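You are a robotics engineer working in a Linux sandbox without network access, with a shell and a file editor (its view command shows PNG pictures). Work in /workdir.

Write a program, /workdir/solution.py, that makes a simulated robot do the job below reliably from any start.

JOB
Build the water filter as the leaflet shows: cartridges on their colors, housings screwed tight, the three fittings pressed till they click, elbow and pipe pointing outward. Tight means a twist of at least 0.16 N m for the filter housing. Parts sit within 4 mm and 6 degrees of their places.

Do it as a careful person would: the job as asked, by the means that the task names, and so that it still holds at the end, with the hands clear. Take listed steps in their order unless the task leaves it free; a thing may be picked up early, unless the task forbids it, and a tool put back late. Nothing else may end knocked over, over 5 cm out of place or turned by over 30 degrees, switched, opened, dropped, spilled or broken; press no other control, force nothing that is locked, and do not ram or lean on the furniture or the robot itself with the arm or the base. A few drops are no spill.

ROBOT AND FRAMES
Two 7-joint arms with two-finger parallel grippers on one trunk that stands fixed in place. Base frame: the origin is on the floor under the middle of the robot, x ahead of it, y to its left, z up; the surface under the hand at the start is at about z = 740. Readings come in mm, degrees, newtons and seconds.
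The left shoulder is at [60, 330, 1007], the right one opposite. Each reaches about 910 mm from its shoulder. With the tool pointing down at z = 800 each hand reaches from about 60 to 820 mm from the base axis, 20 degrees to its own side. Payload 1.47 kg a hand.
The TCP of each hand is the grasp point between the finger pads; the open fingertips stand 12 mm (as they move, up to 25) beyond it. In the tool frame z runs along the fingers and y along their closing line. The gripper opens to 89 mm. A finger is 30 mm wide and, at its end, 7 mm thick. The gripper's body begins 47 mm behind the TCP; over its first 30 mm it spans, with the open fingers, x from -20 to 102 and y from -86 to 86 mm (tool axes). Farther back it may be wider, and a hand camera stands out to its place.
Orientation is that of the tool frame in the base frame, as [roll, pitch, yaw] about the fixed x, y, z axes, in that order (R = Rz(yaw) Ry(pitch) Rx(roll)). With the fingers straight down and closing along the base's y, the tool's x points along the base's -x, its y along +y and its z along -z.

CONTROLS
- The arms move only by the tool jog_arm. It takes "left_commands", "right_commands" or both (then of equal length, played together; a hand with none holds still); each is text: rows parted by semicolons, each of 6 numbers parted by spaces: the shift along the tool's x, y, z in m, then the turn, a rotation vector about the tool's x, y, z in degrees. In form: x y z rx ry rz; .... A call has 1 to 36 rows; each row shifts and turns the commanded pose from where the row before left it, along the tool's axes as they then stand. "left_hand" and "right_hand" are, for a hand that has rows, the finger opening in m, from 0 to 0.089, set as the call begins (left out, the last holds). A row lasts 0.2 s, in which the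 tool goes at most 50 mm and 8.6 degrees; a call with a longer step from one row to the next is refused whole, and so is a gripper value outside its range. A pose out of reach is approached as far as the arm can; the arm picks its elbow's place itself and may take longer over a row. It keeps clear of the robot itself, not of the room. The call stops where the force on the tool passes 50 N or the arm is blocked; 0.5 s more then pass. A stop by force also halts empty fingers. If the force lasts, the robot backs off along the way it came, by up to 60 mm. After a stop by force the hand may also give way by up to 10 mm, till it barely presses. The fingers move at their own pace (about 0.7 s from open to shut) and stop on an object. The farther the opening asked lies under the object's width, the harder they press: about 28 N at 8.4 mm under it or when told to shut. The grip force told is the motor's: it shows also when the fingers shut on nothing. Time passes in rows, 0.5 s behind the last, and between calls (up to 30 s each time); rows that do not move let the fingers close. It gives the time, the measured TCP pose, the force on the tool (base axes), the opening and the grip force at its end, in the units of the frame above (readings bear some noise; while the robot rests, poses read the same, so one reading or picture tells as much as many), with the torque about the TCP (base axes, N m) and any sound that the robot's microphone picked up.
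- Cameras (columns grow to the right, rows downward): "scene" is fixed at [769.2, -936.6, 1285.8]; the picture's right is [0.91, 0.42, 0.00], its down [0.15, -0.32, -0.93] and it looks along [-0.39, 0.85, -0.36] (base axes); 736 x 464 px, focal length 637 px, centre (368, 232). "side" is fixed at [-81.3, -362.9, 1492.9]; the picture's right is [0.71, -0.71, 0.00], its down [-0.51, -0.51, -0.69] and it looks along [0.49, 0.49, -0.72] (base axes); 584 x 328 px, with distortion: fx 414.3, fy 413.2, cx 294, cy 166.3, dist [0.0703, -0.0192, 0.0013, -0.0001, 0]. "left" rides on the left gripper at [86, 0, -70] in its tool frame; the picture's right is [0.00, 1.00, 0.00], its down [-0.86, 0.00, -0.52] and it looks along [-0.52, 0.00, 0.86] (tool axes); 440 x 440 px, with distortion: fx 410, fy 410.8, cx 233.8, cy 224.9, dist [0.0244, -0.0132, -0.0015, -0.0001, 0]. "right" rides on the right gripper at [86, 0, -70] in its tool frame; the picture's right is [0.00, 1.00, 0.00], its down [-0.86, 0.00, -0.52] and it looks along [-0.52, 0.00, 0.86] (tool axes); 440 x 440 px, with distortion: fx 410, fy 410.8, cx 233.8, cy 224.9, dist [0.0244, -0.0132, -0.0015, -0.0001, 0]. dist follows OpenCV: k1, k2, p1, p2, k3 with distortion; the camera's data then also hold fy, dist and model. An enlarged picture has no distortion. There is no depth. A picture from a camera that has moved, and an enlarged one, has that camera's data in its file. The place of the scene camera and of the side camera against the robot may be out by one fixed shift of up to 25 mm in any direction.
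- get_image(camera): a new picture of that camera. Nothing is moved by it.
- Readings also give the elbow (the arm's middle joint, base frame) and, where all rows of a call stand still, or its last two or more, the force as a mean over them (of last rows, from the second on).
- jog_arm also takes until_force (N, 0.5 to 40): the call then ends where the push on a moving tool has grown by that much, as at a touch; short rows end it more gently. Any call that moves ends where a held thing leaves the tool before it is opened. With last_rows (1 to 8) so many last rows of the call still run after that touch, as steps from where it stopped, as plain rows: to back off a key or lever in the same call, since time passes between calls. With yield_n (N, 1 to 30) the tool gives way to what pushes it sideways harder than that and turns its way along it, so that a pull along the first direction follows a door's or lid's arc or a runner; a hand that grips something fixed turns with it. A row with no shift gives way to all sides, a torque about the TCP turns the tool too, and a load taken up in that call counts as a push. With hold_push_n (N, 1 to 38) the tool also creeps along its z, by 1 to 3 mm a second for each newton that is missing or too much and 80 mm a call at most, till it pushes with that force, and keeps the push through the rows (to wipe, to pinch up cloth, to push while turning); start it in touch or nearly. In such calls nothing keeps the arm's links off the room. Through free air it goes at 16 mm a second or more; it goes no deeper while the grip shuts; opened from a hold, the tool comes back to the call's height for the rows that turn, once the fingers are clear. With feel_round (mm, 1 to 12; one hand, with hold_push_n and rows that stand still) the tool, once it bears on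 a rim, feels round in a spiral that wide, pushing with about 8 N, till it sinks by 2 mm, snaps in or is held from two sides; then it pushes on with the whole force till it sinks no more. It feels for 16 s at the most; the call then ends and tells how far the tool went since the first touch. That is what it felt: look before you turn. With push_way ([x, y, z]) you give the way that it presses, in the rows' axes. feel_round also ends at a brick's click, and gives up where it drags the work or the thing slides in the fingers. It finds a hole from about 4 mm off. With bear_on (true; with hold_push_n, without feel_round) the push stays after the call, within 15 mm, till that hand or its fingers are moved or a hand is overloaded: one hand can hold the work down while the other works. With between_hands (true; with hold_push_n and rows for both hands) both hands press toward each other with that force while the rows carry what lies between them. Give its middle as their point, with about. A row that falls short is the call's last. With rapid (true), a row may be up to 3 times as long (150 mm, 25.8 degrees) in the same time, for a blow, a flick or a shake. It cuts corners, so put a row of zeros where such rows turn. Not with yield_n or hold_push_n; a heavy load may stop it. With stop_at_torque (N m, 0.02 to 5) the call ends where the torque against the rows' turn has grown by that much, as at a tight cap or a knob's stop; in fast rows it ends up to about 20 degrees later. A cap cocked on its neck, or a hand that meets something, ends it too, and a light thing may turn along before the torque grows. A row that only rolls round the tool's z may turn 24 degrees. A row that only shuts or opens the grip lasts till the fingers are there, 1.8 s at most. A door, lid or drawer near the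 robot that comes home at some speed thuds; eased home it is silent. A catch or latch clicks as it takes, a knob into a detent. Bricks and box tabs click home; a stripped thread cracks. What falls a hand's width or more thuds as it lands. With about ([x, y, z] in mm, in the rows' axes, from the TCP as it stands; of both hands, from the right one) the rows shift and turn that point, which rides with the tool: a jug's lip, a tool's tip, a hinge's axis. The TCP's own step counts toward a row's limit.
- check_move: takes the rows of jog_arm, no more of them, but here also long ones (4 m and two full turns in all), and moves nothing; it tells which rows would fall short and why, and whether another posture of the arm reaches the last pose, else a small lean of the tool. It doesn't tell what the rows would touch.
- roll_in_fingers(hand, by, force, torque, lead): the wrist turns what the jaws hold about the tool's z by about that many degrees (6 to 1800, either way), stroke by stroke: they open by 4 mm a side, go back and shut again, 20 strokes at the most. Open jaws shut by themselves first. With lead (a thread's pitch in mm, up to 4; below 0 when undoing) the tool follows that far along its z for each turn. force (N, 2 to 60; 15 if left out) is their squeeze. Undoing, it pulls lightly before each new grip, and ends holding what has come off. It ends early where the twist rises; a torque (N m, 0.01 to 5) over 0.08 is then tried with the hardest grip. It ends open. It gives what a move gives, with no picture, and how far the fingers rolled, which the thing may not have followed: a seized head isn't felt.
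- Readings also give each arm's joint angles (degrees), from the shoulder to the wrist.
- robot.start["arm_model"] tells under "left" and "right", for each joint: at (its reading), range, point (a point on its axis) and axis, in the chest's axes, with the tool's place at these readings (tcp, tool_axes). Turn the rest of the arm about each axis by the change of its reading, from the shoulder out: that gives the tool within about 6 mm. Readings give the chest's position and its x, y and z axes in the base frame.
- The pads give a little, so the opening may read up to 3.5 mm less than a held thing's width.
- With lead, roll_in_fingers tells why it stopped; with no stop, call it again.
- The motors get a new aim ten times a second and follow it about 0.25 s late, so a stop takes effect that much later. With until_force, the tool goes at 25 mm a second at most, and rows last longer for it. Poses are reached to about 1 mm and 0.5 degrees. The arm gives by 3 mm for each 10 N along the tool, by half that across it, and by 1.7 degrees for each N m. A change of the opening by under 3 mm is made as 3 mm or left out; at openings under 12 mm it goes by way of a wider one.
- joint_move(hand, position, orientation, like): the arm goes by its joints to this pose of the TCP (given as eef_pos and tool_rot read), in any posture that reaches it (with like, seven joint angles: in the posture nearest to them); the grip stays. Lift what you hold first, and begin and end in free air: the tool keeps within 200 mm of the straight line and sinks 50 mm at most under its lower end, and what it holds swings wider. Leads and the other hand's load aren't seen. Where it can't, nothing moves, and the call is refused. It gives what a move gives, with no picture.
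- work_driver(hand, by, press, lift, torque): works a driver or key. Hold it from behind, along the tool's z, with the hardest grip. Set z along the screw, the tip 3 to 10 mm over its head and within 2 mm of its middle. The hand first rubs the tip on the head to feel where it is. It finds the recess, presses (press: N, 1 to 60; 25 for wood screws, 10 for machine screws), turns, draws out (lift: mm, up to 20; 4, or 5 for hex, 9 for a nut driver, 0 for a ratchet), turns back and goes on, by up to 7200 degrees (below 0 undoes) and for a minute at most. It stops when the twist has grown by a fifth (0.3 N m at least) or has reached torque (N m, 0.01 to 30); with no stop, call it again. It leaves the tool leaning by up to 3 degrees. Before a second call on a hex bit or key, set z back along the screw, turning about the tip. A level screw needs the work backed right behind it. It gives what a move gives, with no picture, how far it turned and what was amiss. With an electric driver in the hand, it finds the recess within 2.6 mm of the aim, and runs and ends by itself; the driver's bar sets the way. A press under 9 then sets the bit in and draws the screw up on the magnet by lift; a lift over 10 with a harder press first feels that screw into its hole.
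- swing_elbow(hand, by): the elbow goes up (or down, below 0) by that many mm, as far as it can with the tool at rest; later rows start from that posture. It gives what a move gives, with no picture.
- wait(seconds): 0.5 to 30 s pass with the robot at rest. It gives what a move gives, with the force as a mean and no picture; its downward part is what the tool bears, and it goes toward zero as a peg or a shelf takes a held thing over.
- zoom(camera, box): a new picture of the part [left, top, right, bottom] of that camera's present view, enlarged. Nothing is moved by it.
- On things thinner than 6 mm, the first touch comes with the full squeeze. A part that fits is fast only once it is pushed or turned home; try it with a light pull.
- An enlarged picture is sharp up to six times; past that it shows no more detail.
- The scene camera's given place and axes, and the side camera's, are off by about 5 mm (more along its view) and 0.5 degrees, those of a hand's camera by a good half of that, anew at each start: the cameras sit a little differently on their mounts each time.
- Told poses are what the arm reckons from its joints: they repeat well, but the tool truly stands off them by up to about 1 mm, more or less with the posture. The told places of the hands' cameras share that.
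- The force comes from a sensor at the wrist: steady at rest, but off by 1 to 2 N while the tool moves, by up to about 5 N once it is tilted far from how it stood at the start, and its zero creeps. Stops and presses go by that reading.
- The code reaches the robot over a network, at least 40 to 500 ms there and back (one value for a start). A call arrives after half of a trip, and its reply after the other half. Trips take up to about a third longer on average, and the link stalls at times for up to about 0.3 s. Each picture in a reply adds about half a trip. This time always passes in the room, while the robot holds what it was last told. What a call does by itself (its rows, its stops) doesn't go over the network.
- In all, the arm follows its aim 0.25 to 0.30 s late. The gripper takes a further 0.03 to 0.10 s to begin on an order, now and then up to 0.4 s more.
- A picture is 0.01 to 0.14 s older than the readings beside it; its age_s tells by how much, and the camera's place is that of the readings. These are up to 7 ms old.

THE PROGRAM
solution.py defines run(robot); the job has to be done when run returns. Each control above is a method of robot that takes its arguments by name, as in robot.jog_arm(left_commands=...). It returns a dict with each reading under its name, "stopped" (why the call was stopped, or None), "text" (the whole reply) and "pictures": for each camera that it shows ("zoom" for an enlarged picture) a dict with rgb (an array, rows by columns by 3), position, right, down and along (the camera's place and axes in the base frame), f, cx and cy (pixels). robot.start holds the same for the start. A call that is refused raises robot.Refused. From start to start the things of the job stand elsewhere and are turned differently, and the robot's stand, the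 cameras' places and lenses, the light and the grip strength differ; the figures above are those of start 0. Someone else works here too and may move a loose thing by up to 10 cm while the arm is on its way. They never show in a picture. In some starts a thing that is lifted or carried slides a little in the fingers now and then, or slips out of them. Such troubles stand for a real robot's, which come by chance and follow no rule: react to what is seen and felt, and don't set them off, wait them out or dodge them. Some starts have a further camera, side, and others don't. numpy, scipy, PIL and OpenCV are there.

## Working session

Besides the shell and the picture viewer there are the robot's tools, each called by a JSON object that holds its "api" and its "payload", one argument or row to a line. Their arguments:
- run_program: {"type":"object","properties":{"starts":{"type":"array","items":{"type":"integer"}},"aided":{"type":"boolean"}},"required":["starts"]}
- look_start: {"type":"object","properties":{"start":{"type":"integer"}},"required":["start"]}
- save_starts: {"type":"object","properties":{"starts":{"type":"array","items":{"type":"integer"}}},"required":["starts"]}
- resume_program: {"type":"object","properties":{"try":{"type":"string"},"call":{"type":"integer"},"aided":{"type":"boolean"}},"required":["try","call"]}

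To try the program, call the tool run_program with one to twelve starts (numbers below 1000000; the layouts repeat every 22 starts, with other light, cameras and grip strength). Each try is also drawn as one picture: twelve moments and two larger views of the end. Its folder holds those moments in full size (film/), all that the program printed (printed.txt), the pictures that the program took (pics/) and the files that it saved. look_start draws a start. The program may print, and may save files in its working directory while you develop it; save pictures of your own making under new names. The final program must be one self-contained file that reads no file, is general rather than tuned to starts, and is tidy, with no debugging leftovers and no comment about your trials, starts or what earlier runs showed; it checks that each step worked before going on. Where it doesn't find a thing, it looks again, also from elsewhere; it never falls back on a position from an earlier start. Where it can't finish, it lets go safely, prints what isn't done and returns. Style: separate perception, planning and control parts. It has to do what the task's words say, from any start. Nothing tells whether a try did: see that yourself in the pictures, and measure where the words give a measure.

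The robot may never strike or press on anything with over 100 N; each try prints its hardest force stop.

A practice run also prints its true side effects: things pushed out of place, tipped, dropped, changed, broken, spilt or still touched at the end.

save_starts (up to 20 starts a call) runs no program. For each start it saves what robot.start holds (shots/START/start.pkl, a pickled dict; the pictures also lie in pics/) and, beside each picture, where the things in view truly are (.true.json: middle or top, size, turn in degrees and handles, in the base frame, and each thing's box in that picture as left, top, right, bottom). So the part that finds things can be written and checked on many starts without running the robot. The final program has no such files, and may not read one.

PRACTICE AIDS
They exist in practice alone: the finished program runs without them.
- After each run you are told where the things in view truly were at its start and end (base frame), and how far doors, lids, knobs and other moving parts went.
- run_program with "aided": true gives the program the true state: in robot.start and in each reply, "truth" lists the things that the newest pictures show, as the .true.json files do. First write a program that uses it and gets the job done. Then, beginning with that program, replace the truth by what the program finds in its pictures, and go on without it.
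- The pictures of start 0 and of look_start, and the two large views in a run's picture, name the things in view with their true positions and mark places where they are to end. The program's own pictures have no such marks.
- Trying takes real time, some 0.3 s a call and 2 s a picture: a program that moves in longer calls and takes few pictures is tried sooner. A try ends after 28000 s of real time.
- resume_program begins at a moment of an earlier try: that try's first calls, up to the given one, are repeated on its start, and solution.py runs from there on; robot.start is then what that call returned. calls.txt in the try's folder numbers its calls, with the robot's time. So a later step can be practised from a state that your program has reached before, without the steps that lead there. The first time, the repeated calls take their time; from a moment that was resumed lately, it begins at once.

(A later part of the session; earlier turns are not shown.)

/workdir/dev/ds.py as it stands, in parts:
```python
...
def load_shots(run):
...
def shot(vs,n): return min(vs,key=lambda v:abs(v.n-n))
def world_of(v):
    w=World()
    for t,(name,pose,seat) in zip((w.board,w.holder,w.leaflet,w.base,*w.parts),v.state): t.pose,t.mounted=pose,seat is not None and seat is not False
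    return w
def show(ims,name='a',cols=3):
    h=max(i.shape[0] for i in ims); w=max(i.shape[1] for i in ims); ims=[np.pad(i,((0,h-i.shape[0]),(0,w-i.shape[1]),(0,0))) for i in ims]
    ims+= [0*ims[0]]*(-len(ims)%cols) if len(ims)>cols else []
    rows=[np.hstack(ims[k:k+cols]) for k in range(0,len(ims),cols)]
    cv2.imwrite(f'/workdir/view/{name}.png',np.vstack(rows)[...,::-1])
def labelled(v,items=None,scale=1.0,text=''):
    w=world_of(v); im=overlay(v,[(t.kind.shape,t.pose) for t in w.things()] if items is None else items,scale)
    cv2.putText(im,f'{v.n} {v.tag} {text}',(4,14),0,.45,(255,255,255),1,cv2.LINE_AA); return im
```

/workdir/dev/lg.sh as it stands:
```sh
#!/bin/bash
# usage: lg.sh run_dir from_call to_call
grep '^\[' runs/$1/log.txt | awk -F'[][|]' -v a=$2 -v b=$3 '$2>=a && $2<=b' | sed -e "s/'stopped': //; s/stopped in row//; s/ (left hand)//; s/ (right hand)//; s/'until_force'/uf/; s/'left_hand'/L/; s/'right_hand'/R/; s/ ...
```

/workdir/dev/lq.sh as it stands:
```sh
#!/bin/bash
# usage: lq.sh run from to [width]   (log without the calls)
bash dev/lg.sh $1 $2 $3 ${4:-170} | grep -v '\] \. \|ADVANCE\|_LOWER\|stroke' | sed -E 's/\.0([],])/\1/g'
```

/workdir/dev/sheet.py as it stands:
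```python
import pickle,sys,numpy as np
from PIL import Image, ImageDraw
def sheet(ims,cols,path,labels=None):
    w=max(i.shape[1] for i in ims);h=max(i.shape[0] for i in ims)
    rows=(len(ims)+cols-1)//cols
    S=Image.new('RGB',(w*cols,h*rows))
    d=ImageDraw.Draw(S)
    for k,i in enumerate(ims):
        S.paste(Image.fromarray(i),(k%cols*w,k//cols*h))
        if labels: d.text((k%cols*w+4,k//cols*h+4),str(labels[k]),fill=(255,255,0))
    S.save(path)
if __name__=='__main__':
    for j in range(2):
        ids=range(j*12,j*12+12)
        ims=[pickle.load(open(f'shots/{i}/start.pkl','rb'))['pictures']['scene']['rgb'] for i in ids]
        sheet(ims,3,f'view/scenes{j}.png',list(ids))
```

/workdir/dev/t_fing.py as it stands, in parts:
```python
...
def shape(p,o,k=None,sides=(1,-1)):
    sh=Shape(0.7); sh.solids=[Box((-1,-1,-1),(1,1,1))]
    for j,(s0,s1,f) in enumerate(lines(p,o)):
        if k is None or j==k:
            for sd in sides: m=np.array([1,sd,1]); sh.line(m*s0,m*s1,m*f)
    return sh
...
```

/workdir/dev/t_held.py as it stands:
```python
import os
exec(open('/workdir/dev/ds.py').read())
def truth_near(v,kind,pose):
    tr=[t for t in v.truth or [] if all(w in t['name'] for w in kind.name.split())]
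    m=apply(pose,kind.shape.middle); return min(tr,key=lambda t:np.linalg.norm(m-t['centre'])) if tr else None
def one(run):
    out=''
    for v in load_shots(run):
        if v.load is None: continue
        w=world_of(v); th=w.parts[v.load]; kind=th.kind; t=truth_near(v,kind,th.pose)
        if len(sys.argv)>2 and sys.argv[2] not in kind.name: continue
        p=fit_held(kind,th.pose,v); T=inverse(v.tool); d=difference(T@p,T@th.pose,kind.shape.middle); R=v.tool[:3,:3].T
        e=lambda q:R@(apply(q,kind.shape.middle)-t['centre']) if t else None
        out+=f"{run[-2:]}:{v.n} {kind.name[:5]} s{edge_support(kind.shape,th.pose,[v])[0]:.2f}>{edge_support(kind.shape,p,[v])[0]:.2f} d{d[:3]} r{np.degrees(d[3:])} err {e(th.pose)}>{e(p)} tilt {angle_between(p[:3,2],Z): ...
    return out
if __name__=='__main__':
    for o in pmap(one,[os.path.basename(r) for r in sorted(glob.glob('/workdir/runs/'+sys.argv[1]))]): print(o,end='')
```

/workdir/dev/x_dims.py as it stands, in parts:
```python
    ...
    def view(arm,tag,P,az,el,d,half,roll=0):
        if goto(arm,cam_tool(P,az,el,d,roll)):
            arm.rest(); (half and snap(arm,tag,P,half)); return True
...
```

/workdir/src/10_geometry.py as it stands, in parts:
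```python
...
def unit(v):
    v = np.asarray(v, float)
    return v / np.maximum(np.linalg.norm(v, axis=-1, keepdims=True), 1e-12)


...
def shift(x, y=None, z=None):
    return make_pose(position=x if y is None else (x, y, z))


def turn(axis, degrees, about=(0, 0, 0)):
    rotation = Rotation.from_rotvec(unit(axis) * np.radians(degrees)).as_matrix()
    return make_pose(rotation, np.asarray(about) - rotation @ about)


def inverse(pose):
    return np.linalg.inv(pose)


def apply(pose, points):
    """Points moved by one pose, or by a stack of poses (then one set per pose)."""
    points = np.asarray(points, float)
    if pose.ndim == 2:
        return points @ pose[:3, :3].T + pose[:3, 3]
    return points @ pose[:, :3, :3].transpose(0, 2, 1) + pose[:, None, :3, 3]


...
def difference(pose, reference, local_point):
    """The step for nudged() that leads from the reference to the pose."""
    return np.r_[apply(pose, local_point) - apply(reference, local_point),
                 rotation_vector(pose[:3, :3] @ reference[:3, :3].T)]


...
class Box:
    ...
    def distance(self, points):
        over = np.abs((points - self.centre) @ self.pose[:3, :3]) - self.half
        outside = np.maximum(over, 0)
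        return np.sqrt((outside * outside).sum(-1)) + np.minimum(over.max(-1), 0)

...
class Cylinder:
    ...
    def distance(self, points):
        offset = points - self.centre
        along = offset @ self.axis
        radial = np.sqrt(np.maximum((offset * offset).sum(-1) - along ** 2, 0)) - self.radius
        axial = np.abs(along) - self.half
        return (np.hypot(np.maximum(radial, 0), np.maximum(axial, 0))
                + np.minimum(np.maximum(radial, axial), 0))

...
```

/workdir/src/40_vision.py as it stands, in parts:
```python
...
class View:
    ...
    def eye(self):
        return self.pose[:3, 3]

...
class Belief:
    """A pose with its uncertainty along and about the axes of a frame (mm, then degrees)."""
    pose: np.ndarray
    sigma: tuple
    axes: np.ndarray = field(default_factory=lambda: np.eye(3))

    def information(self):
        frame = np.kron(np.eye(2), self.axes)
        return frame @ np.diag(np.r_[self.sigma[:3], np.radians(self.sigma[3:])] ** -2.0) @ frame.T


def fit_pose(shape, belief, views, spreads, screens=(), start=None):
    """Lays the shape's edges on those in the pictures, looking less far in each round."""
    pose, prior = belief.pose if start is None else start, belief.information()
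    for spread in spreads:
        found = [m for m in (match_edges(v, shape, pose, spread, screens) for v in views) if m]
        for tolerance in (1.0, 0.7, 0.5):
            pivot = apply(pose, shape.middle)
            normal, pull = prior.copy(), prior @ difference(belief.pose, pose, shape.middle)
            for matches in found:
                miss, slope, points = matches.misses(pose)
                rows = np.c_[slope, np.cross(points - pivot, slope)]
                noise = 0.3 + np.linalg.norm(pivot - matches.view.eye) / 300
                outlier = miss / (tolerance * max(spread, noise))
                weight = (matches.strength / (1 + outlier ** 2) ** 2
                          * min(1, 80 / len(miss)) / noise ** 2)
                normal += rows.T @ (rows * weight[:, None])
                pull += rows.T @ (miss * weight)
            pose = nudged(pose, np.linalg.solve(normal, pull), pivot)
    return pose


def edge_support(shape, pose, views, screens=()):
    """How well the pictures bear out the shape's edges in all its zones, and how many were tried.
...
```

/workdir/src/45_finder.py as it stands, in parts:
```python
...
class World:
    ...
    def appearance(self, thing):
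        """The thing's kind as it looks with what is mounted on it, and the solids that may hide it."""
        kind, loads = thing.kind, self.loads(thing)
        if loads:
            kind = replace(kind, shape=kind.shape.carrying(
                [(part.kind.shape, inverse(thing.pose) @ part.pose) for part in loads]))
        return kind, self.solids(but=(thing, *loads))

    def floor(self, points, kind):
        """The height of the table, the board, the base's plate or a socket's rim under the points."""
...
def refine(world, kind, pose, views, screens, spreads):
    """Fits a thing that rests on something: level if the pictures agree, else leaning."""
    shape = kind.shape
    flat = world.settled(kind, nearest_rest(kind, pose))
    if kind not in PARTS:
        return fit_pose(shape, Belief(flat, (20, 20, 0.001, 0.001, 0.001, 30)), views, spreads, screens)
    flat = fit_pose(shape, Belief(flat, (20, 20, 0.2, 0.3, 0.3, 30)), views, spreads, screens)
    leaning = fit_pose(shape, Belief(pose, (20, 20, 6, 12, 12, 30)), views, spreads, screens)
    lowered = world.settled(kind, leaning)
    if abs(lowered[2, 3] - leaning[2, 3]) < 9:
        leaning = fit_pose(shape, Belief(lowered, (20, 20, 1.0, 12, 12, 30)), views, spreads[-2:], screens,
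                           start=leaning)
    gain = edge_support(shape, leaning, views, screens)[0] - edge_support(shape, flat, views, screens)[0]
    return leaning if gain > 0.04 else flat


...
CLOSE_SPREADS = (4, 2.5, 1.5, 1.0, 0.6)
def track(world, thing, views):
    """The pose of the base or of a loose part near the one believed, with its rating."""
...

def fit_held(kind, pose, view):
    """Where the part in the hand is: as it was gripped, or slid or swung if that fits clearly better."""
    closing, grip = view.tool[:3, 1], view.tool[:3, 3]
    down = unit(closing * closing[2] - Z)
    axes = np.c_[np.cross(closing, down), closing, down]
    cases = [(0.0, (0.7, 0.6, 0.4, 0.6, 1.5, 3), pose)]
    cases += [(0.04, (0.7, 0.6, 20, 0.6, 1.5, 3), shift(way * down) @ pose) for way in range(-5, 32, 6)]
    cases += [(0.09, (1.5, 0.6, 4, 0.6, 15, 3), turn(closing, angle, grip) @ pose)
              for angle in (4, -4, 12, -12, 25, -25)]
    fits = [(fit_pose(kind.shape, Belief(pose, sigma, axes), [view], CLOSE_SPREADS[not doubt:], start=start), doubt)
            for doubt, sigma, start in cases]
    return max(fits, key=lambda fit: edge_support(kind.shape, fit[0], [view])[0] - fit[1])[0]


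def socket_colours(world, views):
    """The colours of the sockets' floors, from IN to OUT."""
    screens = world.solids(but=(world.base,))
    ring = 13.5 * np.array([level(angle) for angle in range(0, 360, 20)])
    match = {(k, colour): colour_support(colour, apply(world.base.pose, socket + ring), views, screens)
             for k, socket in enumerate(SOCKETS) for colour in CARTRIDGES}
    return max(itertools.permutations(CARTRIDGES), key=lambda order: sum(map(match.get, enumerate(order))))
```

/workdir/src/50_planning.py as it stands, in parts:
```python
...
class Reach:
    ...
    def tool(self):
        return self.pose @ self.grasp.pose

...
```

```bash
cd /workdir && python3 - <<'E'
import sys; sys.path.insert(0,'/workdir/dev'); from ed import *
sub('40','''    axes: np.ndarray = field(default_factory=lambda: np.eye(3))
''','''    axes: np.ndarray = field(default_factory=lambda: np.eye(3))
    hinge: np.ndarray = None        # the point of the shape that it turns about, if not its middle
''')
sub('40','''    pose, prior = belief.pose if start is None else start, belief.information()
''','''    pose, prior = belief.pose if start is None else start, belief.information()
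    hinge = shape.middle if belief.hinge is None else belief.hinge
''')
sub('40','''            pivot = apply(pose, shape.middle)
            normal, pull = prior.copy(), prior @ difference(belief.pose, pose, shape.middle)
''','''            pivot = apply(pose, hinge)
            normal, pull = prior.copy(), prior @ difference(belief.pose, pose, hinge)
''')
cut('45','def fit_held(','def socket_colours','''def fit_held(kind, pose, view):
    """Where the part in the hand is: as it was gripped, or slid or swung if that fits clearly better."""
    closing, pads = view.tool[:3, 1], apply(view.tool, 8 * Z)
    down = unit(closing * closing[2] - Z)
    axes, hinge = np.c_[np.cross(closing, down), closing, down], apply(inverse(pose), pads)
    cases = [(0.0, (0.7, 0.6, 0.4, 0.6, 1.5, 3), pose)]
    cases += [(0.04, (0.7, 0.6, 20, 0.6, 1.5, 3), shift(way * down) @ pose) for way in range(-5, 32, 6)]
    cases += [(0.06, (1.0, 0.6, 1.0, 0.6, 15, 3), turn(closing, angle, pads) @ pose)
              for angle in (5, -5, 12, -12, 22, -22, 33, -33)]
    fits = [(fit_pose(kind.shape, Belief(pose, sigma, axes, hinge), [view], CLOSE_SPREADS[not doubt:], start=start),
             doubt) for doubt, sigma, start in cases]
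    return max(fits, key=lambda fit: edge_support(kind.shape, fit[0], [view])[0] - fit[1])[0]


''')
sub('45','''    return leaning if gain > 0.04 else flat
''','''    points = apply(leaning, shape.points)
    propped = np.ptp(world.floor(points, kind)) > 1 or any(solid.distance(points).min() < 4 for solid in screens)
    return leaning if gain > (0.05 if propped else 0.2) else flat
''')
E
python3 dev/t_held.py '01[45]*' | sed 's/  */ /g;s/\[ /[/g' | python3 -c "
import sys,re
for l in sys.stdin:
    m=re.findall(r'\[([^\]]*)\]',l); v=[[float(x) for x in s.split()] for s in m]
    if len(v)<4 or max(map(abs,v[0]))>1.5 or max(map(abs,v[3]))>1.6 or 'pipe' in l: print(l,end='')
"; bash dev/lq.sh 015_start5 241 241;  bash dev/lq.sh 015_start5 330 330; cat > /tmp/a.py <<'E'
exec(open('/workdir/dev/ds.py').read())
vs=load_shots('015_start5'); ims=[]
for n in (186,241,330):
    v=shot(vs,n); w=world_of(v); kind,scr=w.appearance(w.base); r,p=track(w,w.base,[v]); print(r,edge_support(kind.shape,p,[v],scr))
    ims+=[labelled(v,scale=1.3)]
show(ims)
E
python3 /tmp/a.py
```

```text
t1:257 housi s0.32>0.71 d[1.4 -0.7 -5.5] r[-0. 4.6 -0.3] err [-0.1 1.2 4.4]>[1.3 0.5 -1.1] tilt 4/5
t2:59 riser s0.63>0.67 d[1.2 0.3 0.3] r[-0.7 1.6 0.6] err [-3.5 -0.7 0.6]>[-2.3 -0.5 0.9] tilt 2/3
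t2:316 housi s0.25>0.68 d[9.2 0. -0.7] r[-0.1 26.6 1.1] err [-7.9 0.7 -0.8]>[1.3 0.7 -1.5] tilt 27/27
t2:323 housi s0.35>0.76 d[5.4 0.1 -1.3] r[-0. 14.6 0. ] err [-5.8 0.3 1.2]>[-0.4 0.4 -0.1] tilt 15/15
t2:327 housi s0.18>0.19 d[0.2 -0.1 -0.1] r[-0.1 0.5 -0.1] err [-10.2 1. 23.4]>[-10. 0.9 23.3] tilt 1/86
t2:363 housi s0.43>0.49 d[-0.9 -0. -1. ] r[0. -0.7 0.1] err [-11.5 0.9 -13.2]>[-12.4 0.9 -14.2] tilt 1/34
t2:369 housi s0.36>0.36 d[-0.1 -0.2 -0.1] r[-0.1 0.1 0.1] err [-21.8 -6. -4. ]>[-21.9 -6.3 -4.1] tilt 0/51
t2:869 pipe s0.67>0.77 d[-0.4 -0.1 -0.4] r[0.2 -0.3 0.2] err [4. -2. -2.8]>[3.7 -2.1 -3.2] tilt 1/0
t3:93 riser s0.67>0.77 d[2.7 -0.1 0.3] r[-0.3 6. 0.9] err [-3.4 0.5 0.7]>[-0.7 0.4 1. ] tilt 6/6
t3:100 riser s0.70>0.77 d[2.8 -0.1 0.5] r[-0. 5.8 0.1] err [-3.7 0.2 0.3]>[-0.9 0.1 0.8] tilt 6/5
t3:474 pipe s0.73>0.80 d[0.3 0.3 0.3] r[-0.5 0.1 0.3] err [-2.3 1.2 0.2]>[-2. 1.5 0.5] tilt 0/1
t4:45 riser s0.69>0.78 d[2.2 0.2 0.5] r[-0.4 5.2 1. ] err [-3.1 0. -0.2]>[-0.9 0.2 0.3] tilt 5/6
t4:52 riser s0.70>0.78 d[2.3 0.2 0.4] r[-0.3 5.7 0.7] err [-2.8 -0.7 0.3]>[-0.5 -0.5 0.7] tilt 5/6
t4:60 riser s0.71>0.80 d[-0.2 0.1 1.8] r[-0.1 -0.3 -0. ] err [-2.2 -0.5 -0.3]>[-2.4 -0.4 1.5] tilt 1/1
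t4:494 pipe s0.35>0.68 d[1.3 -1. -0.4] r[2.8 -2.6 -0.9] err [-2.7 2.7 -1. ]>[-1.3 1.8 -1.4] tilt 3/3
t5:46 riser s0.62>0.70 d[2.6 0.4 0.5] r[0.1 5.4 -0.2] err [-3.6 -0.1 0. ]>[-1. 0.2 0.5] tilt 6/6
t5:53 riser s0.63>0.63 d[0. 0. 0.1] r[0.2 -0.4 -0. ] err [-3.6 0.9 -0.2]>[-3.6 1. -0.1] tilt 0/6
t5:83 riser s0.58>0.72 d[3.5 -0.1 0.8] r[-0.4 6.6 1.2] err [-3.8 0.3 0.2]>[-0.3 0.2 1. ] tilt 6/5
t5:186 housi s0.74>0.79 d[-0.2 0.1 -0.1] r[0. 0.3 -0. ] err [1.9 -0.3 -1.6]>[1.6 -0.3 -1.8] tilt 1/0
t5:241 housi s0.51>0.77 d[1.8 -0.6 -1.1] r[-0.3 -0.4 -0.2] err [-0.3 0.1 -0.3]>[1.5 -0.6 -1.4] tilt 1/0
t5:530 pipe s0.65>0.67 d[-0.2 0.3 -0.3] r[0.8 -0.4 -0.4] err [-0.8 1.1 0.6]>[-1.1 1.4 0.3] tilt 1/0
t6:86 riser s0.67>0.75 d[2.5 0. 0.3] r[-0.4 6. 1.1] err [-2.7 0.1 -0.4]>[-0.3 0.1 -0.2] tilt 6/6
t6:93 riser s0.67>0.69 d[0.4 -0. 0.1] r[-0.3 0.4 0.1] err [-3.4 -0.5 -0.1]>[-3. -0.5 -0.1] tilt 1/5
t6:117 white s0.30>0.72 d[0.5 -0.1 22.7] r[0.1 0.7 -0. ] err [0.4 -0.2 -23.4]>[1. -0.3 -0.7] tilt 1/1
t6:124 white s0.37>0.73 d[-0.1 0. 10.5] r[0. -1. 0.] err [0.8 0.1 -11.5]>[0.7 0.1 -1. ] tilt 1/1
t6:267 housi s0.47>0.73 d[0.2 -0.1 6. ] r[0.1 -0.1 0. ] err [0.8 0.1 -6.5]>[1. -0. -0.5] tilt 0/0
t6:500 pipe s0.61>0.76 d[-0.5 -0.5 0.3] r[1.2 -0.4 0.6] err [-1. -0. 2.7]>[-1.6 -0.5 3.1] tilt 1/1
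[241|438] held housing 0.77 [534.5 32.5 941. ] in tool d[1.8 -0.6 -1.1] r[-0.2 -0.4 -0.4] true[534, 32, 939] tilt0 yaw7.0
[241|438] track base 0.33 [531.2 58.4 774.5] d[-0.2 -0. 0. ] r[-0. -0. -0.2] true[531, 58, 774] tilt0 yaw-174.0
[241|438] SETBACK the base isn't where it was
[241|438] PUT_ASIDE 
[241|438] PLACE left tilt60 w58 h61 play7.0 c0.0 at[515.4 243.7 812.7] z[0.75, 0.44, -0.5] q[9 14 19 145 -109 54 153]
[330|616] held housing 0.78 [446.9 22. 938.8] in tool d[0.2 -0.2 0.2] r[-0. 0.3 -0. ] true[447, 22, 938] tilt0 yaw21.0
[330|616] track base 0.17 [530.8 58. 774.5] d[-0.1 -0.2 0. ] r[-0. -0. -0.1] true[531, 58, 774] tilt0 yaw-174.0
[330|616] SETBACK the base isn't where it was
[330|616] PUT_ASIDE 
[330|616] PLACE left tilt52 w58 h64 play7.0 c0.0 at[514.7 245.1 815.8] z[0.76, 0.2, -0.62] q[-25 9 42 147 -126 35 148]
0.552888717116322 (0.7655382236995228, 26)
0.3213905550751567 (0.6060507609988669, 56)
0.16984817027136745 (0.7316536565535828, 130)
```

View /workdir/view/a.png

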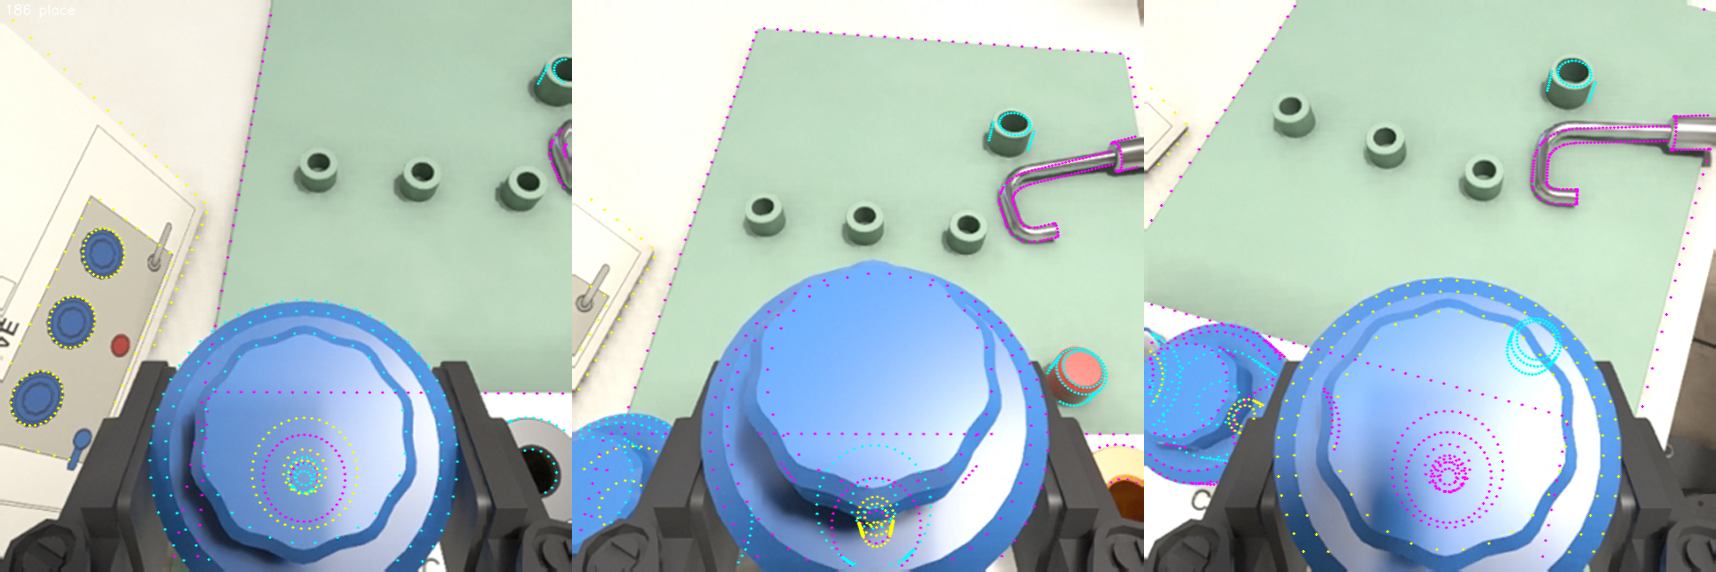

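```bash
cd /workdir && wc -l src/*.py && cat src/80_job.py
```

```text
    18 src/00_head.py
   279 src/10_geometry.py
   169 src/20_kit.py
   167 src/30_robot_model.py
   213 src/40_vision.py
   345 src/45_finder.py
   575 src/50_planning.py
   196 src/60_control.py
   120 src/65_scout.py
   232 src/70_skills.py
   137 src/80_job.py
  2451 total

# =============================================================================
# The job
# =============================================================================

MOST_MOVES = 20         # for one step, setbacks included


@dataclass(eq=False)
class Step:
    """One part of the leaflet's list; the target's pose is in the base's frame."""
    kind: Kind
    target: Target
    part: Thing = None


def leaflet_steps(colours):
    """Risers, cartridges on their colours, housings, and then the three fittings."""
    steps = [Step(RISER, Target(shift(socket - RISER_DEPTH * Z), RISER_DEPTH + NECK_HEIGHT, 7))
             for socket in SOCKETS]
    steps += [Step(CARTRIDGES[colour], Target(shift(socket), RISER.length - RISER_DEPTH, 5))
              for socket, colour in zip(SOCKETS, colours)]
    steps += [Step(HOUSING, Target(shift(socket + THREAD_LENGTH * Z), 80 - THREAD_LENGTH, 3.5))
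              for socket in SOCKETS]
    return steps + [Step(kind, Target(shift(PINS[kind.name] + Z) @ turn(Z, angle), PIN_HEIGHT, 6, -2))
                    for kind, angle in ((KNOB, 0), (ELBOW, 180), (PIPE, 0))]


class Job:
    """Goes through the leaflet's steps, each time doing what the state of things calls for."""

    def __init__(self, robot):
        self.rig, self.world = Rig(robot), World()
        self.planner = Planner(self.world, self.rig.arms)
        self.motion = Motion(self.planner)
        self.scout = Scout(self.world, self.planner, self.motion)
        self.hands = Hands(self.world, self.planner, self.motion, self.scout)
        self.steps = None       # those that are still to do

    def build(self):
        if self.persist(self.prepare):
            while self.steps and self.persist(lambda: self.advance(self.steps[0])):
                self.steps.pop(0)
                self.rig.sounds.clear()
                self.planner.failed.clear()
        self.persist(self.stand_clear, 4)
        if self.steps is None:
            print("Not done: nothing is built, as the kit couldn't be made out.")
        elif self.steps:
            print("Not done: " + ", ".join(step.kind.name for step in self.steps) + ".")
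        else:
            print("The water filter is built.")

    def persist(self, task, most=MOST_MOVES):
        """Calls the task till it says that it is done, recovering from setbacks; tells if it got done."""
        setback = None
        for _ in range(most):
            try:
                if setback:
                    self.recover(setback)
                setback = None
                if task():
                    return True
            except Setback as error:
                print(f"Setback: {error}.")
                setback = error
        return False

    def recover(self, setback):
        arm = self.planner.active
        if arm is not None:
            self.hands.withdraw(arm)
            if arm.load:
                self.hands.put_aside(arm)
        if isinstance(setback, Bump) and self.steps:
            self.scout.review()

    def prepare(self):
        if self.world.board.pose is None:
            self.scout.take_stock()
        self.steps = leaflet_steps(self.scout.read_colours())
        return True

    def stand_clear(self):
        for arm in self.rig.arms:
            if arm.load:
                self.hands.put_aside(arm)
        for arm in sorted(self.rig.arms, key=lambda arm: arm is not self.planner.active):
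            self.motion.park(arm)
        return True

    def advance(self, step):
        """Does the next thing that the step needs; tells whether it needed nothing more."""
        base = self.world.base
        if base.doubted or base.pose is None:
            self.scout.locate(base)
        goal = replace(step.target, pose=base.pose @ step.target.pose)
        for thing in self.world.parts:
            if thing.doubted:
                self.scout.locate(thing, goal.pose if thing is step.part else None)
        part = step.part
        if part is None or not part.mounted:
            self.bring(step, goal)
            return False
        part.fast |= part.kind.name in PINS and "snap" in self.rig.sounds
        askew = abs(wrap(heading(goal.pose[:3, 0]) - heading(part.pose[:3, 0])))
        if not part.kind.round and askew > (4.5 if part.fast else 3):
            self.hands.align(part, goal.pose)
        elif part.kind is HOUSING and not part.fast:
            self.hands.screw(part)
        elif part.kind.name in PINS and not part.fast:
            self.hands.press(part)
        else:
            return True
        return False

    def bring(self, step, goal):
        """Carries the handiest part of the step's kind to the goal, or a stage nearer to it."""
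        spare = [part for part in self.world.parts if part.kind is step.kind and not part.mounted]
        known = [part for part in spare if part.pose is not None]
        known.sort(key=lambda part: (part is not step.part, np.linalg.norm(part.middle - goal.pose[:3, 3])))
        for step.part in known:
            move = self.planner.plan(step.part, goal)
            if move:
                return self.hands.carry(step.part, move)
        for step.part in known:
            push = self.planner.shoving(step.part)
            if push:
                return self.hands.shove(step.part, *push)
        for step.part in spare:
            self.scout.locate(step.part, goal.pose)
        if len(known) == len(spare):
            raise Setback(f"no hand gets at the {step.kind.name}")


def run(robot):
    Job(robot).build()
```

```bash
cd /workdir && cat src/70_skills.py src/65_scout.py
```

```text
# =============================================================================
# Control: handling the parts
# =============================================================================

TIGHT = 0.26            # N m, with a margin over what the job asks
TIGHT_ENOUGH = 0.20     # N m, where the pads slip before they get to that
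STROKE = 300.0          # the longest turn in one grip
THREAD_TURN = 360 * THREAD_LENGTH / THREAD_LEAD
PRESS_LIMIT = 46.0      # N
STIFFNESS = np.array([6.7, 6.7, 3.3])       # N per mm, of an arm with its fingers down


class Hands:
    """Picks, places, turns and presses, and checks each of these."""

    def __init__(self, world, planner, motion, scout):
        self.world, self.planner, self.motion, self.scout = world, planner, motion, scout

    @contextmanager
    def trying(self, reach):
        """Has the planner shun this reach if what is done with it goes wrong."""
        try:
            yield
        except Setback:
            self.planner.failed.append((reach.arm, reach.tool))
            raise

    def approach(self, thing, reach):
        """Takes the hand to where it has a close look at the part; gives the tool's pose to go to."""
        arm, grasp = reach.arm, reach.grasp
        with self.trying(reach):
            self.motion.travel(arm, reach.posture(reach.tool @ shift(0, 0, -APPROACH)), grasp.opening)
            thing.pose = reach.pose
            self.scout.confirm(thing, [arm.look()])
        if mismatch(thing.kind, thing.pose, reach.pose) > 8:
            raise Setback(f"the {thing.kind.name} lies otherwise than planned for")
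        tool = thing.pose @ grasp.pose
        arm.move(tool @ shift(0, 0, 10 - APPROACH))
        return tool

    def grip(self, thing, reach):
        """Brings the fingers round the part and shuts them."""
        arm, grasp = reach.arm, reach.grasp
        tool = self.approach(thing, reach)
        with self.trying(reach):
            arm.feel(tool, 5)
            if np.linalg.norm(arm.pose[:3, 3] - tool[:3, 3]) > 4:
                arm.back_off(grasp.opening)
                raise Bump(f"the hand met something on its way to the {thing.kind.name}")
            arm.set_opening(0)
            if not -4.5 < arm.opening - grasp.width < 3:
                arm.back_off(grasp.opening)
                thing.doubted = True
                raise Setback(f"the fingers didn't close on the {thing.kind.name} as planned")
        if not thing.mounted:
            sideways = arm.pose[:3, 1]
            thing.pose = shift(sideways * (sideways @ (arm.pose - tool)[:3, 3])) @ thing.pose

    def carry(self, thing, move):
        """Takes the part up, brings it to the move's target and lets go of it."""
        arm = move.pick.arm
        self.grip(thing, move.pick)
        arm.hold(thing, thing.pose, move.pick.grasp)
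        thing.refuted = []
        if arm.move(shift(0, 0, LIFT) @ arm.pose, stride=12):
            raise Bump(f"the {thing.kind.name} didn't come up")
        with self.trying(move.place):
            self.place(move.place, move.target)

    def place(self, reach, target):
        """Sets the held part down at the target, and checks it if that is on the base."""
        arm, thing, base = reach.arm, reach.arm.load, self.world.base
        self.motion.travel(arm, reach.posture(shift(0, 0, target.entry + HOVER) @ reach.tool))
        seat = inverse(base.pose) @ reach.pose
        for attempt in range(3):
            view = arm.look()
            arm.hold(thing, fit_held(thing.kind, thing.pose, view), arm.grasp)
            if target.entry and in_sight(view.tool, reach.pose[:3, 3]):
                self.scout.confirm(base, [view])
            pose = base.pose @ seat if target.entry else reach.pose
            if thing.kind.round or target.headings and pose[2, 2] > 0.5:
                pose = pose @ turn(Z, heading((inverse(pose) @ thing.pose)[:3, 0]))
            if self._lower(arm, pose, target, search=attempt > 0):
                break
            arm.move(shift(0, 0, target.entry + HOVER) @ pose @ arm.grasp.pose, stride=10)
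        else:
            raise Bump(f"the {thing.kind.name} doesn't go down to its place")
        arm.back_off(reach.grasp.opening)
        thing.mounted = target.entry > 0
        thing.pose = pose if thing.mounted else self.world.settled(thing.kind, pose)
        if thing.mounted:
            self.scout.confirm(thing, [arm.look()])

    def _lower(self, arm, pose, target, search):
        """Lowers the held part to the pose, feeling round for the way in if asked; tells if it got there."""
        tool = pose @ arm.grasp.pose
        arm.move(shift(0, 0, max(arm.pose[2, 3] - tool[2, 3] - 5, target.entry + 12)) @ tool)
        arm.feel(shift(0, 0, -target.overshoot) @ tool, 6, slow=min(target.entry, 25) + 6 + target.overshoot)
        if search and target.entry and arm.pose[2, 3] - tool[2, 3] > target.slack:
            arm.jog([arm.pose] * 2, hold_push_n=8, feel_round=4, push_way=(-arm.pose[2, :3]).tolist())
        return arm.pose[2, 3] - tool[2, 3] <= target.slack

    def withdraw(self, arm):
        """Takes the hand out to where it is clear of things: upward with a load, else backward."""
        points = apply(arm.pose, np.vstack(hand_points(round(arm.opening))))
        way = -arm.pose[:3, 2]
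        if arm.load:
            points, way = np.vstack([points, arm.load.points]), Z
        room = Room(self.world, [arm.load, *(thing for thing in self.world.parts if thing.doubted)])
        steps = np.arange(0, 121, 15)[:, None] * way
        clear = room.clearance(points + steps[:, None]) > 12
        if clear.argmax():
            arm.move(shift(steps[clear.argmax()]) @ arm.pose, stride=10)

    def put_aside(self, arm):
        """Sets the held part down on a clear spot, or failing that right under the hand."""
        thing = arm.load
        for target in self.planner.stopovers(thing, thing.middle):
            reaches = self.planner.places(thing, [arm.grasp], target, [arm])
            if reaches and arm.load:
                try:
                    return self.place(min(reaches, key=lambda reach: reach.cost), target)
                except Setback as setback:
                    print(setback)
        if arm.load:
            arm.feel(shift(0, 0, TABLE_TOP - 5 - thing.points[:, 2].min()) @ arm.pose, 4)
            thing.doubted = True
            arm.back_off(arm.grasp.opening)

    def shove(self, thing, reach, way):
        """Pushes a part along what it rests on, slowly."""
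        arm, tool = reach.arm, self.approach(thing, reach)
        with self.trying(reach):
            if arm.feel(tool, 5):
                raise Bump(f"the hand met something on its way to the {thing.kind.name}")
        arm.feel(shift(way) @ tool, 8, slow=SHOVE)
        thing.pose, thing.doubted = arm.pose @ inverse(reach.grasp.pose), True
        arm.move(shift(-6 * unit(way)) @ arm.pose)
        arm.back_off(0)

    def align(self, thing, pose):
        """Turns a fitting on its pin toward the heading of the pose."""
        found = self.planner.aligning(thing, thing.pose, pose)
        if found is None:
            thing.mounted = thing.fast
            raise Setback(f"no hand gets at the {thing.kind.name} to turn it")
        reach, stroke = found
        self.grip(thing, reach)
        stroke += wrap(heading(reach.pose[:3, 0]) - heading(thing.pose[:3, 0]))
        arm, centre = reach.arm, thing.pose[:3, 3]
        thing.pose = turn(Z, arm.wind(centre, stroke, stop_at_torque=0.4), centre) @ thing.pose
        arm.back_off(reach.grasp.opening)
        self.scout.confirm(thing, [arm.look()])

    def screw(self, thing):
        """Turns the housing down its thread, stroke by stroke, till it is tight.

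        One that goes tight too soon sits cocked, and is undone again.
        """
        found = self.planner.turning(thing, thing.pose, -STROKE)
        if found is None:
            raise Setback("no hand gets at the housing to turn it")
        reach, stroke = found
        self.grip(thing, reach)
        arm, centre, opening = reach.arm, thing.pose[:3, 3], reach.grasp.opening
        start, twist = arm.pose, 0.0
        while True:
            done, felt = self._tighten(arm, centre, stroke)
            thing.wound, twist = thing.wound - done, max(twist, felt)
            if twist >= TIGHT or thing.wound > 1.7 * THREAD_TURN or done > -10:
                break
            self._regrip(arm, centre, -done, start, opening)
        thing.fast = twist >= TIGHT_ENOUGH and thing.wound > 0.75 * THREAD_TURN
        if twist >= TIGHT_ENOUGH and not thing.fast:
            arm.wind(centre, -done, THREAD_LEAD)
            for _ in range(int((thing.wound + done + 180) / -stroke) + 1):
                self._regrip(arm, centre, stroke, turn(Z, stroke, centre) @ start, opening)
                arm.wind(centre, -stroke, THREAD_LEAD)
        arm.back_off(opening)
        if not thing.fast:
            thing.wound = 0.0
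            self.planner.failed.append((arm, reach.tool))
            raise Setback("the housing's thread didn't take")
        thing.pose = shift(0, 0, self.world.base.pose[2, 3] - thing.pose[2, 3]) @ thing.pose
        self.scout.confirm(thing, [arm.look()])

    def _tighten(self, arm, centre, stroke):
        """One stroke, eased out once the twist rises; gives how far it went and the greatest twist."""
        idle = arm.torque[2]
        done = arm.wind(centre, stroke, THREAD_LEAD, stop_at_torque=0.1)
        twist = arm.torque[2] - idle
        for _ in range(10):
            if twist >= TIGHT or done < stroke + 3:
                break
            done += arm.wind(centre, -3)
            twist = max(twist, arm.torque[2] - idle)
        return done, twist

    def _regrip(self, arm, centre, angle, tool, opening):
        """Lets go, turns the hand by the angle to the tool pose, and grips again."""
        arm.set_opening(opening)
        arm.wind(centre, angle, THREAD_LEAD)
        arm.move(tool)
        arm.set_opening(0)

    def press(self, thing):
        """Pushes a fitting down its pin, straight, till it clicks."""
        reach = self.planner.pressing(thing)
        if reach is None:
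            raise Setback(f"no hand gets at the {thing.kind.name} to press it")
        arm, grasp, rig = reach.arm, reach.grasp, reach.arm.rig
        tool = self.approach(thing, reach)
        if grasp.width:
            arm.feel(shift(0, 0, 3) @ tool, 5)
            arm.set_opening(0)
        arm.rest()
        idle = arm.force
        arm.feel(shift(0, 0, -4) @ tool, 5)
        for _ in range(14):
            *sideways, push = arm.force - idle
            if "snap" in rig.sounds or push > PRESS_LIMIT - 2:
                break
            relief = np.array([*sideways, -min(7, 0.8 * (PRESS_LIMIT - push))])
            arm.move(shift(relief / STIFFNESS) @ arm.pose, stride=1)
        arm.move(shift((arm.force - idle) / STIFFNESS + 2 * Z) @ arm.pose, stride=3)
        arm.back_off(grasp.opening)
        thing.fast = "snap" in rig.sounds
        self.scout.confirm(thing, [arm.look()])
        if not thing.fast:
            self.planner.failed.append((arm, reach.tool))
            raise Setback(f"the {thing.kind.name} didn't click")

# =============================================================================
# Control: looking around
# =============================================================================

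SURVEY_HEIGHT = 1230.0
SURVEY_SPOTS = {"right": [(340, -30), (620, -30), (620, -260), (340, -260)],
                "left": [(340, 430), (620, 430), (620, 200), (340, 200)]}
SURVEY_OFFSETS = [(0, 0, 0), (-60, 70, -60), (50, -70, -40)]


class Scout:
    """Takes the hands' cameras to where they are needed, and keeps the world up to date."""

    def __init__(self, world, planner, motion):
        self.world, self.planner, self.motion = world, planner, motion

    def survey(self, offset=(0, 0, 0)):
        """Pictures of the whole table from above."""
        views = []
        for arm in self.planner.arms[::-1]:
            for spot in SURVEY_SPOTS[arm.hand]:
                tool = camera_tool(np.add((*spot, SURVEY_HEIGHT), offset), -Z, -X)
                joints, costs = solve_postures(arm.chain, self.planner.room(arm), tool[None], ())
                if costs[0] < np.inf:
                    self.motion.travel(arm, joints[0], FULL_OPENING)
                    views.append(arm.look())
        return views

    def look_at(self, point, reach):
        """Two pictures of the point from that far: one from above and one aslant."""
        views = []
        for slant, azimuths in ((0, (0,)), (28, range(0, 360, 45))):
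            found = self.planner.lookout(point, reach, slant, azimuths)
            if found:
                self.motion.travel(*found, FULL_OPENING)
                views.append(found[0].look())
        return views

    def take_stock(self):
        """Finds what is on the table; parts that show poorly are noted for a closer look."""
        world, views = self.world, self.survey()
        for arm in self.planner.arms:
            calibrate(arm.camera, [view for view in views if view.camera is arm.camera])
        offsets = SURVEY_OFFSETS[1:]
        while not self._detect(world.board, views):
            if not offsets:
                raise Setback("the board can't be found")
            views += self.survey(offsets.pop(0))
        self._detect(world.leaflet, views)
        for thing in (world.base, *world.parts):
            thing.doubted = self._detect(thing, views) < SURE_RATING

    def read_colours(self):
        """The colours of the sockets, from a closer look at the base."""
        base = self.world.base
        if base.doubted:
            self.locate(base)
        views = self.look_at(base.middle, 400)
        self.confirm(base, views)
        return socket_colours(self.world, views)

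    def review(self):
        """Checks that all loose things are still where they were."""
        world, views = self.world, self.survey()
        for thing in world.things(but=(world.board, world.holder, world.leaflet)):
            if not thing.mounted:
                thing.doubted |= track(world, thing, views)[0] < LEAST_RATING

    def confirm(self, thing, views):
        """Refits a thing to close pictures; a setback if they don't show it there."""
        world = self.world
        score, pose = track_mounted(world, thing, thing.pose, views) if thing.mounted else track(world, thing, views)
        if score < LEAST_RATING:
            thing.doubted = True
            thing.refuted.append(thing.pose)
            raise Setback(f"the {thing.kind.name} isn't where it was")
        world.put(thing, pose)

    def locate(self, thing, seat=None):
        """Looks for a thing around where it was and in its seat, then over the whole table."""
        if thing.pose is not None:
            if thing.mounted:
                seat = thing.pose
            else:
                thing.pose = self.world.settled(thing.kind, thing.pose)
            if self._locate_near(thing, 150, seat):
                return
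        for offset in SURVEY_OFFSETS:
            views = self.survey(offset)
            for _ in range(2):
                if self._detect(thing, views, least=0.8 * LEAST_RATING):
                    if self._locate_near(thing, 40, seat):
                        return
                    thing.refuted.append(thing.pose)
        thing.refuted = []
        if thing is not self.world.base:
            thing.pose, thing.doubted = None, False
        raise Setback(f"the {thing.kind.name} can't be found")

    def _locate_near(self, thing, reach, seat):
        middle, thing.mounted = thing.middle, False
        views = self.look_at(middle, 250 + reach + thing.kind.shape.solids[0].reach / 2)
        if not views:
            return False
        score, pose = (0.0, None) if seat is None else track_mounted(self.world, thing, seat, views)
        if self._detect(thing, views, middle, reach, max(LEAST_RATING, score + 0.1)):
            return True
        if score >= LEAST_RATING:
            self.world.put(thing, pose)
            thing.mounted = True
        return thing.mounted

    def _detect(self, thing, views, middle=None, reach=None, least=LEAST_RATING):
        """Puts the thing where the pictures show it best; gives its rating, or 0 if that is too low."""
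        score, pose = detect(self.world, thing, views, search_area(self.world, thing, middle, reach))
        if score < least:
            return 0.0
        self.world.put(thing, pose)
        return score
```

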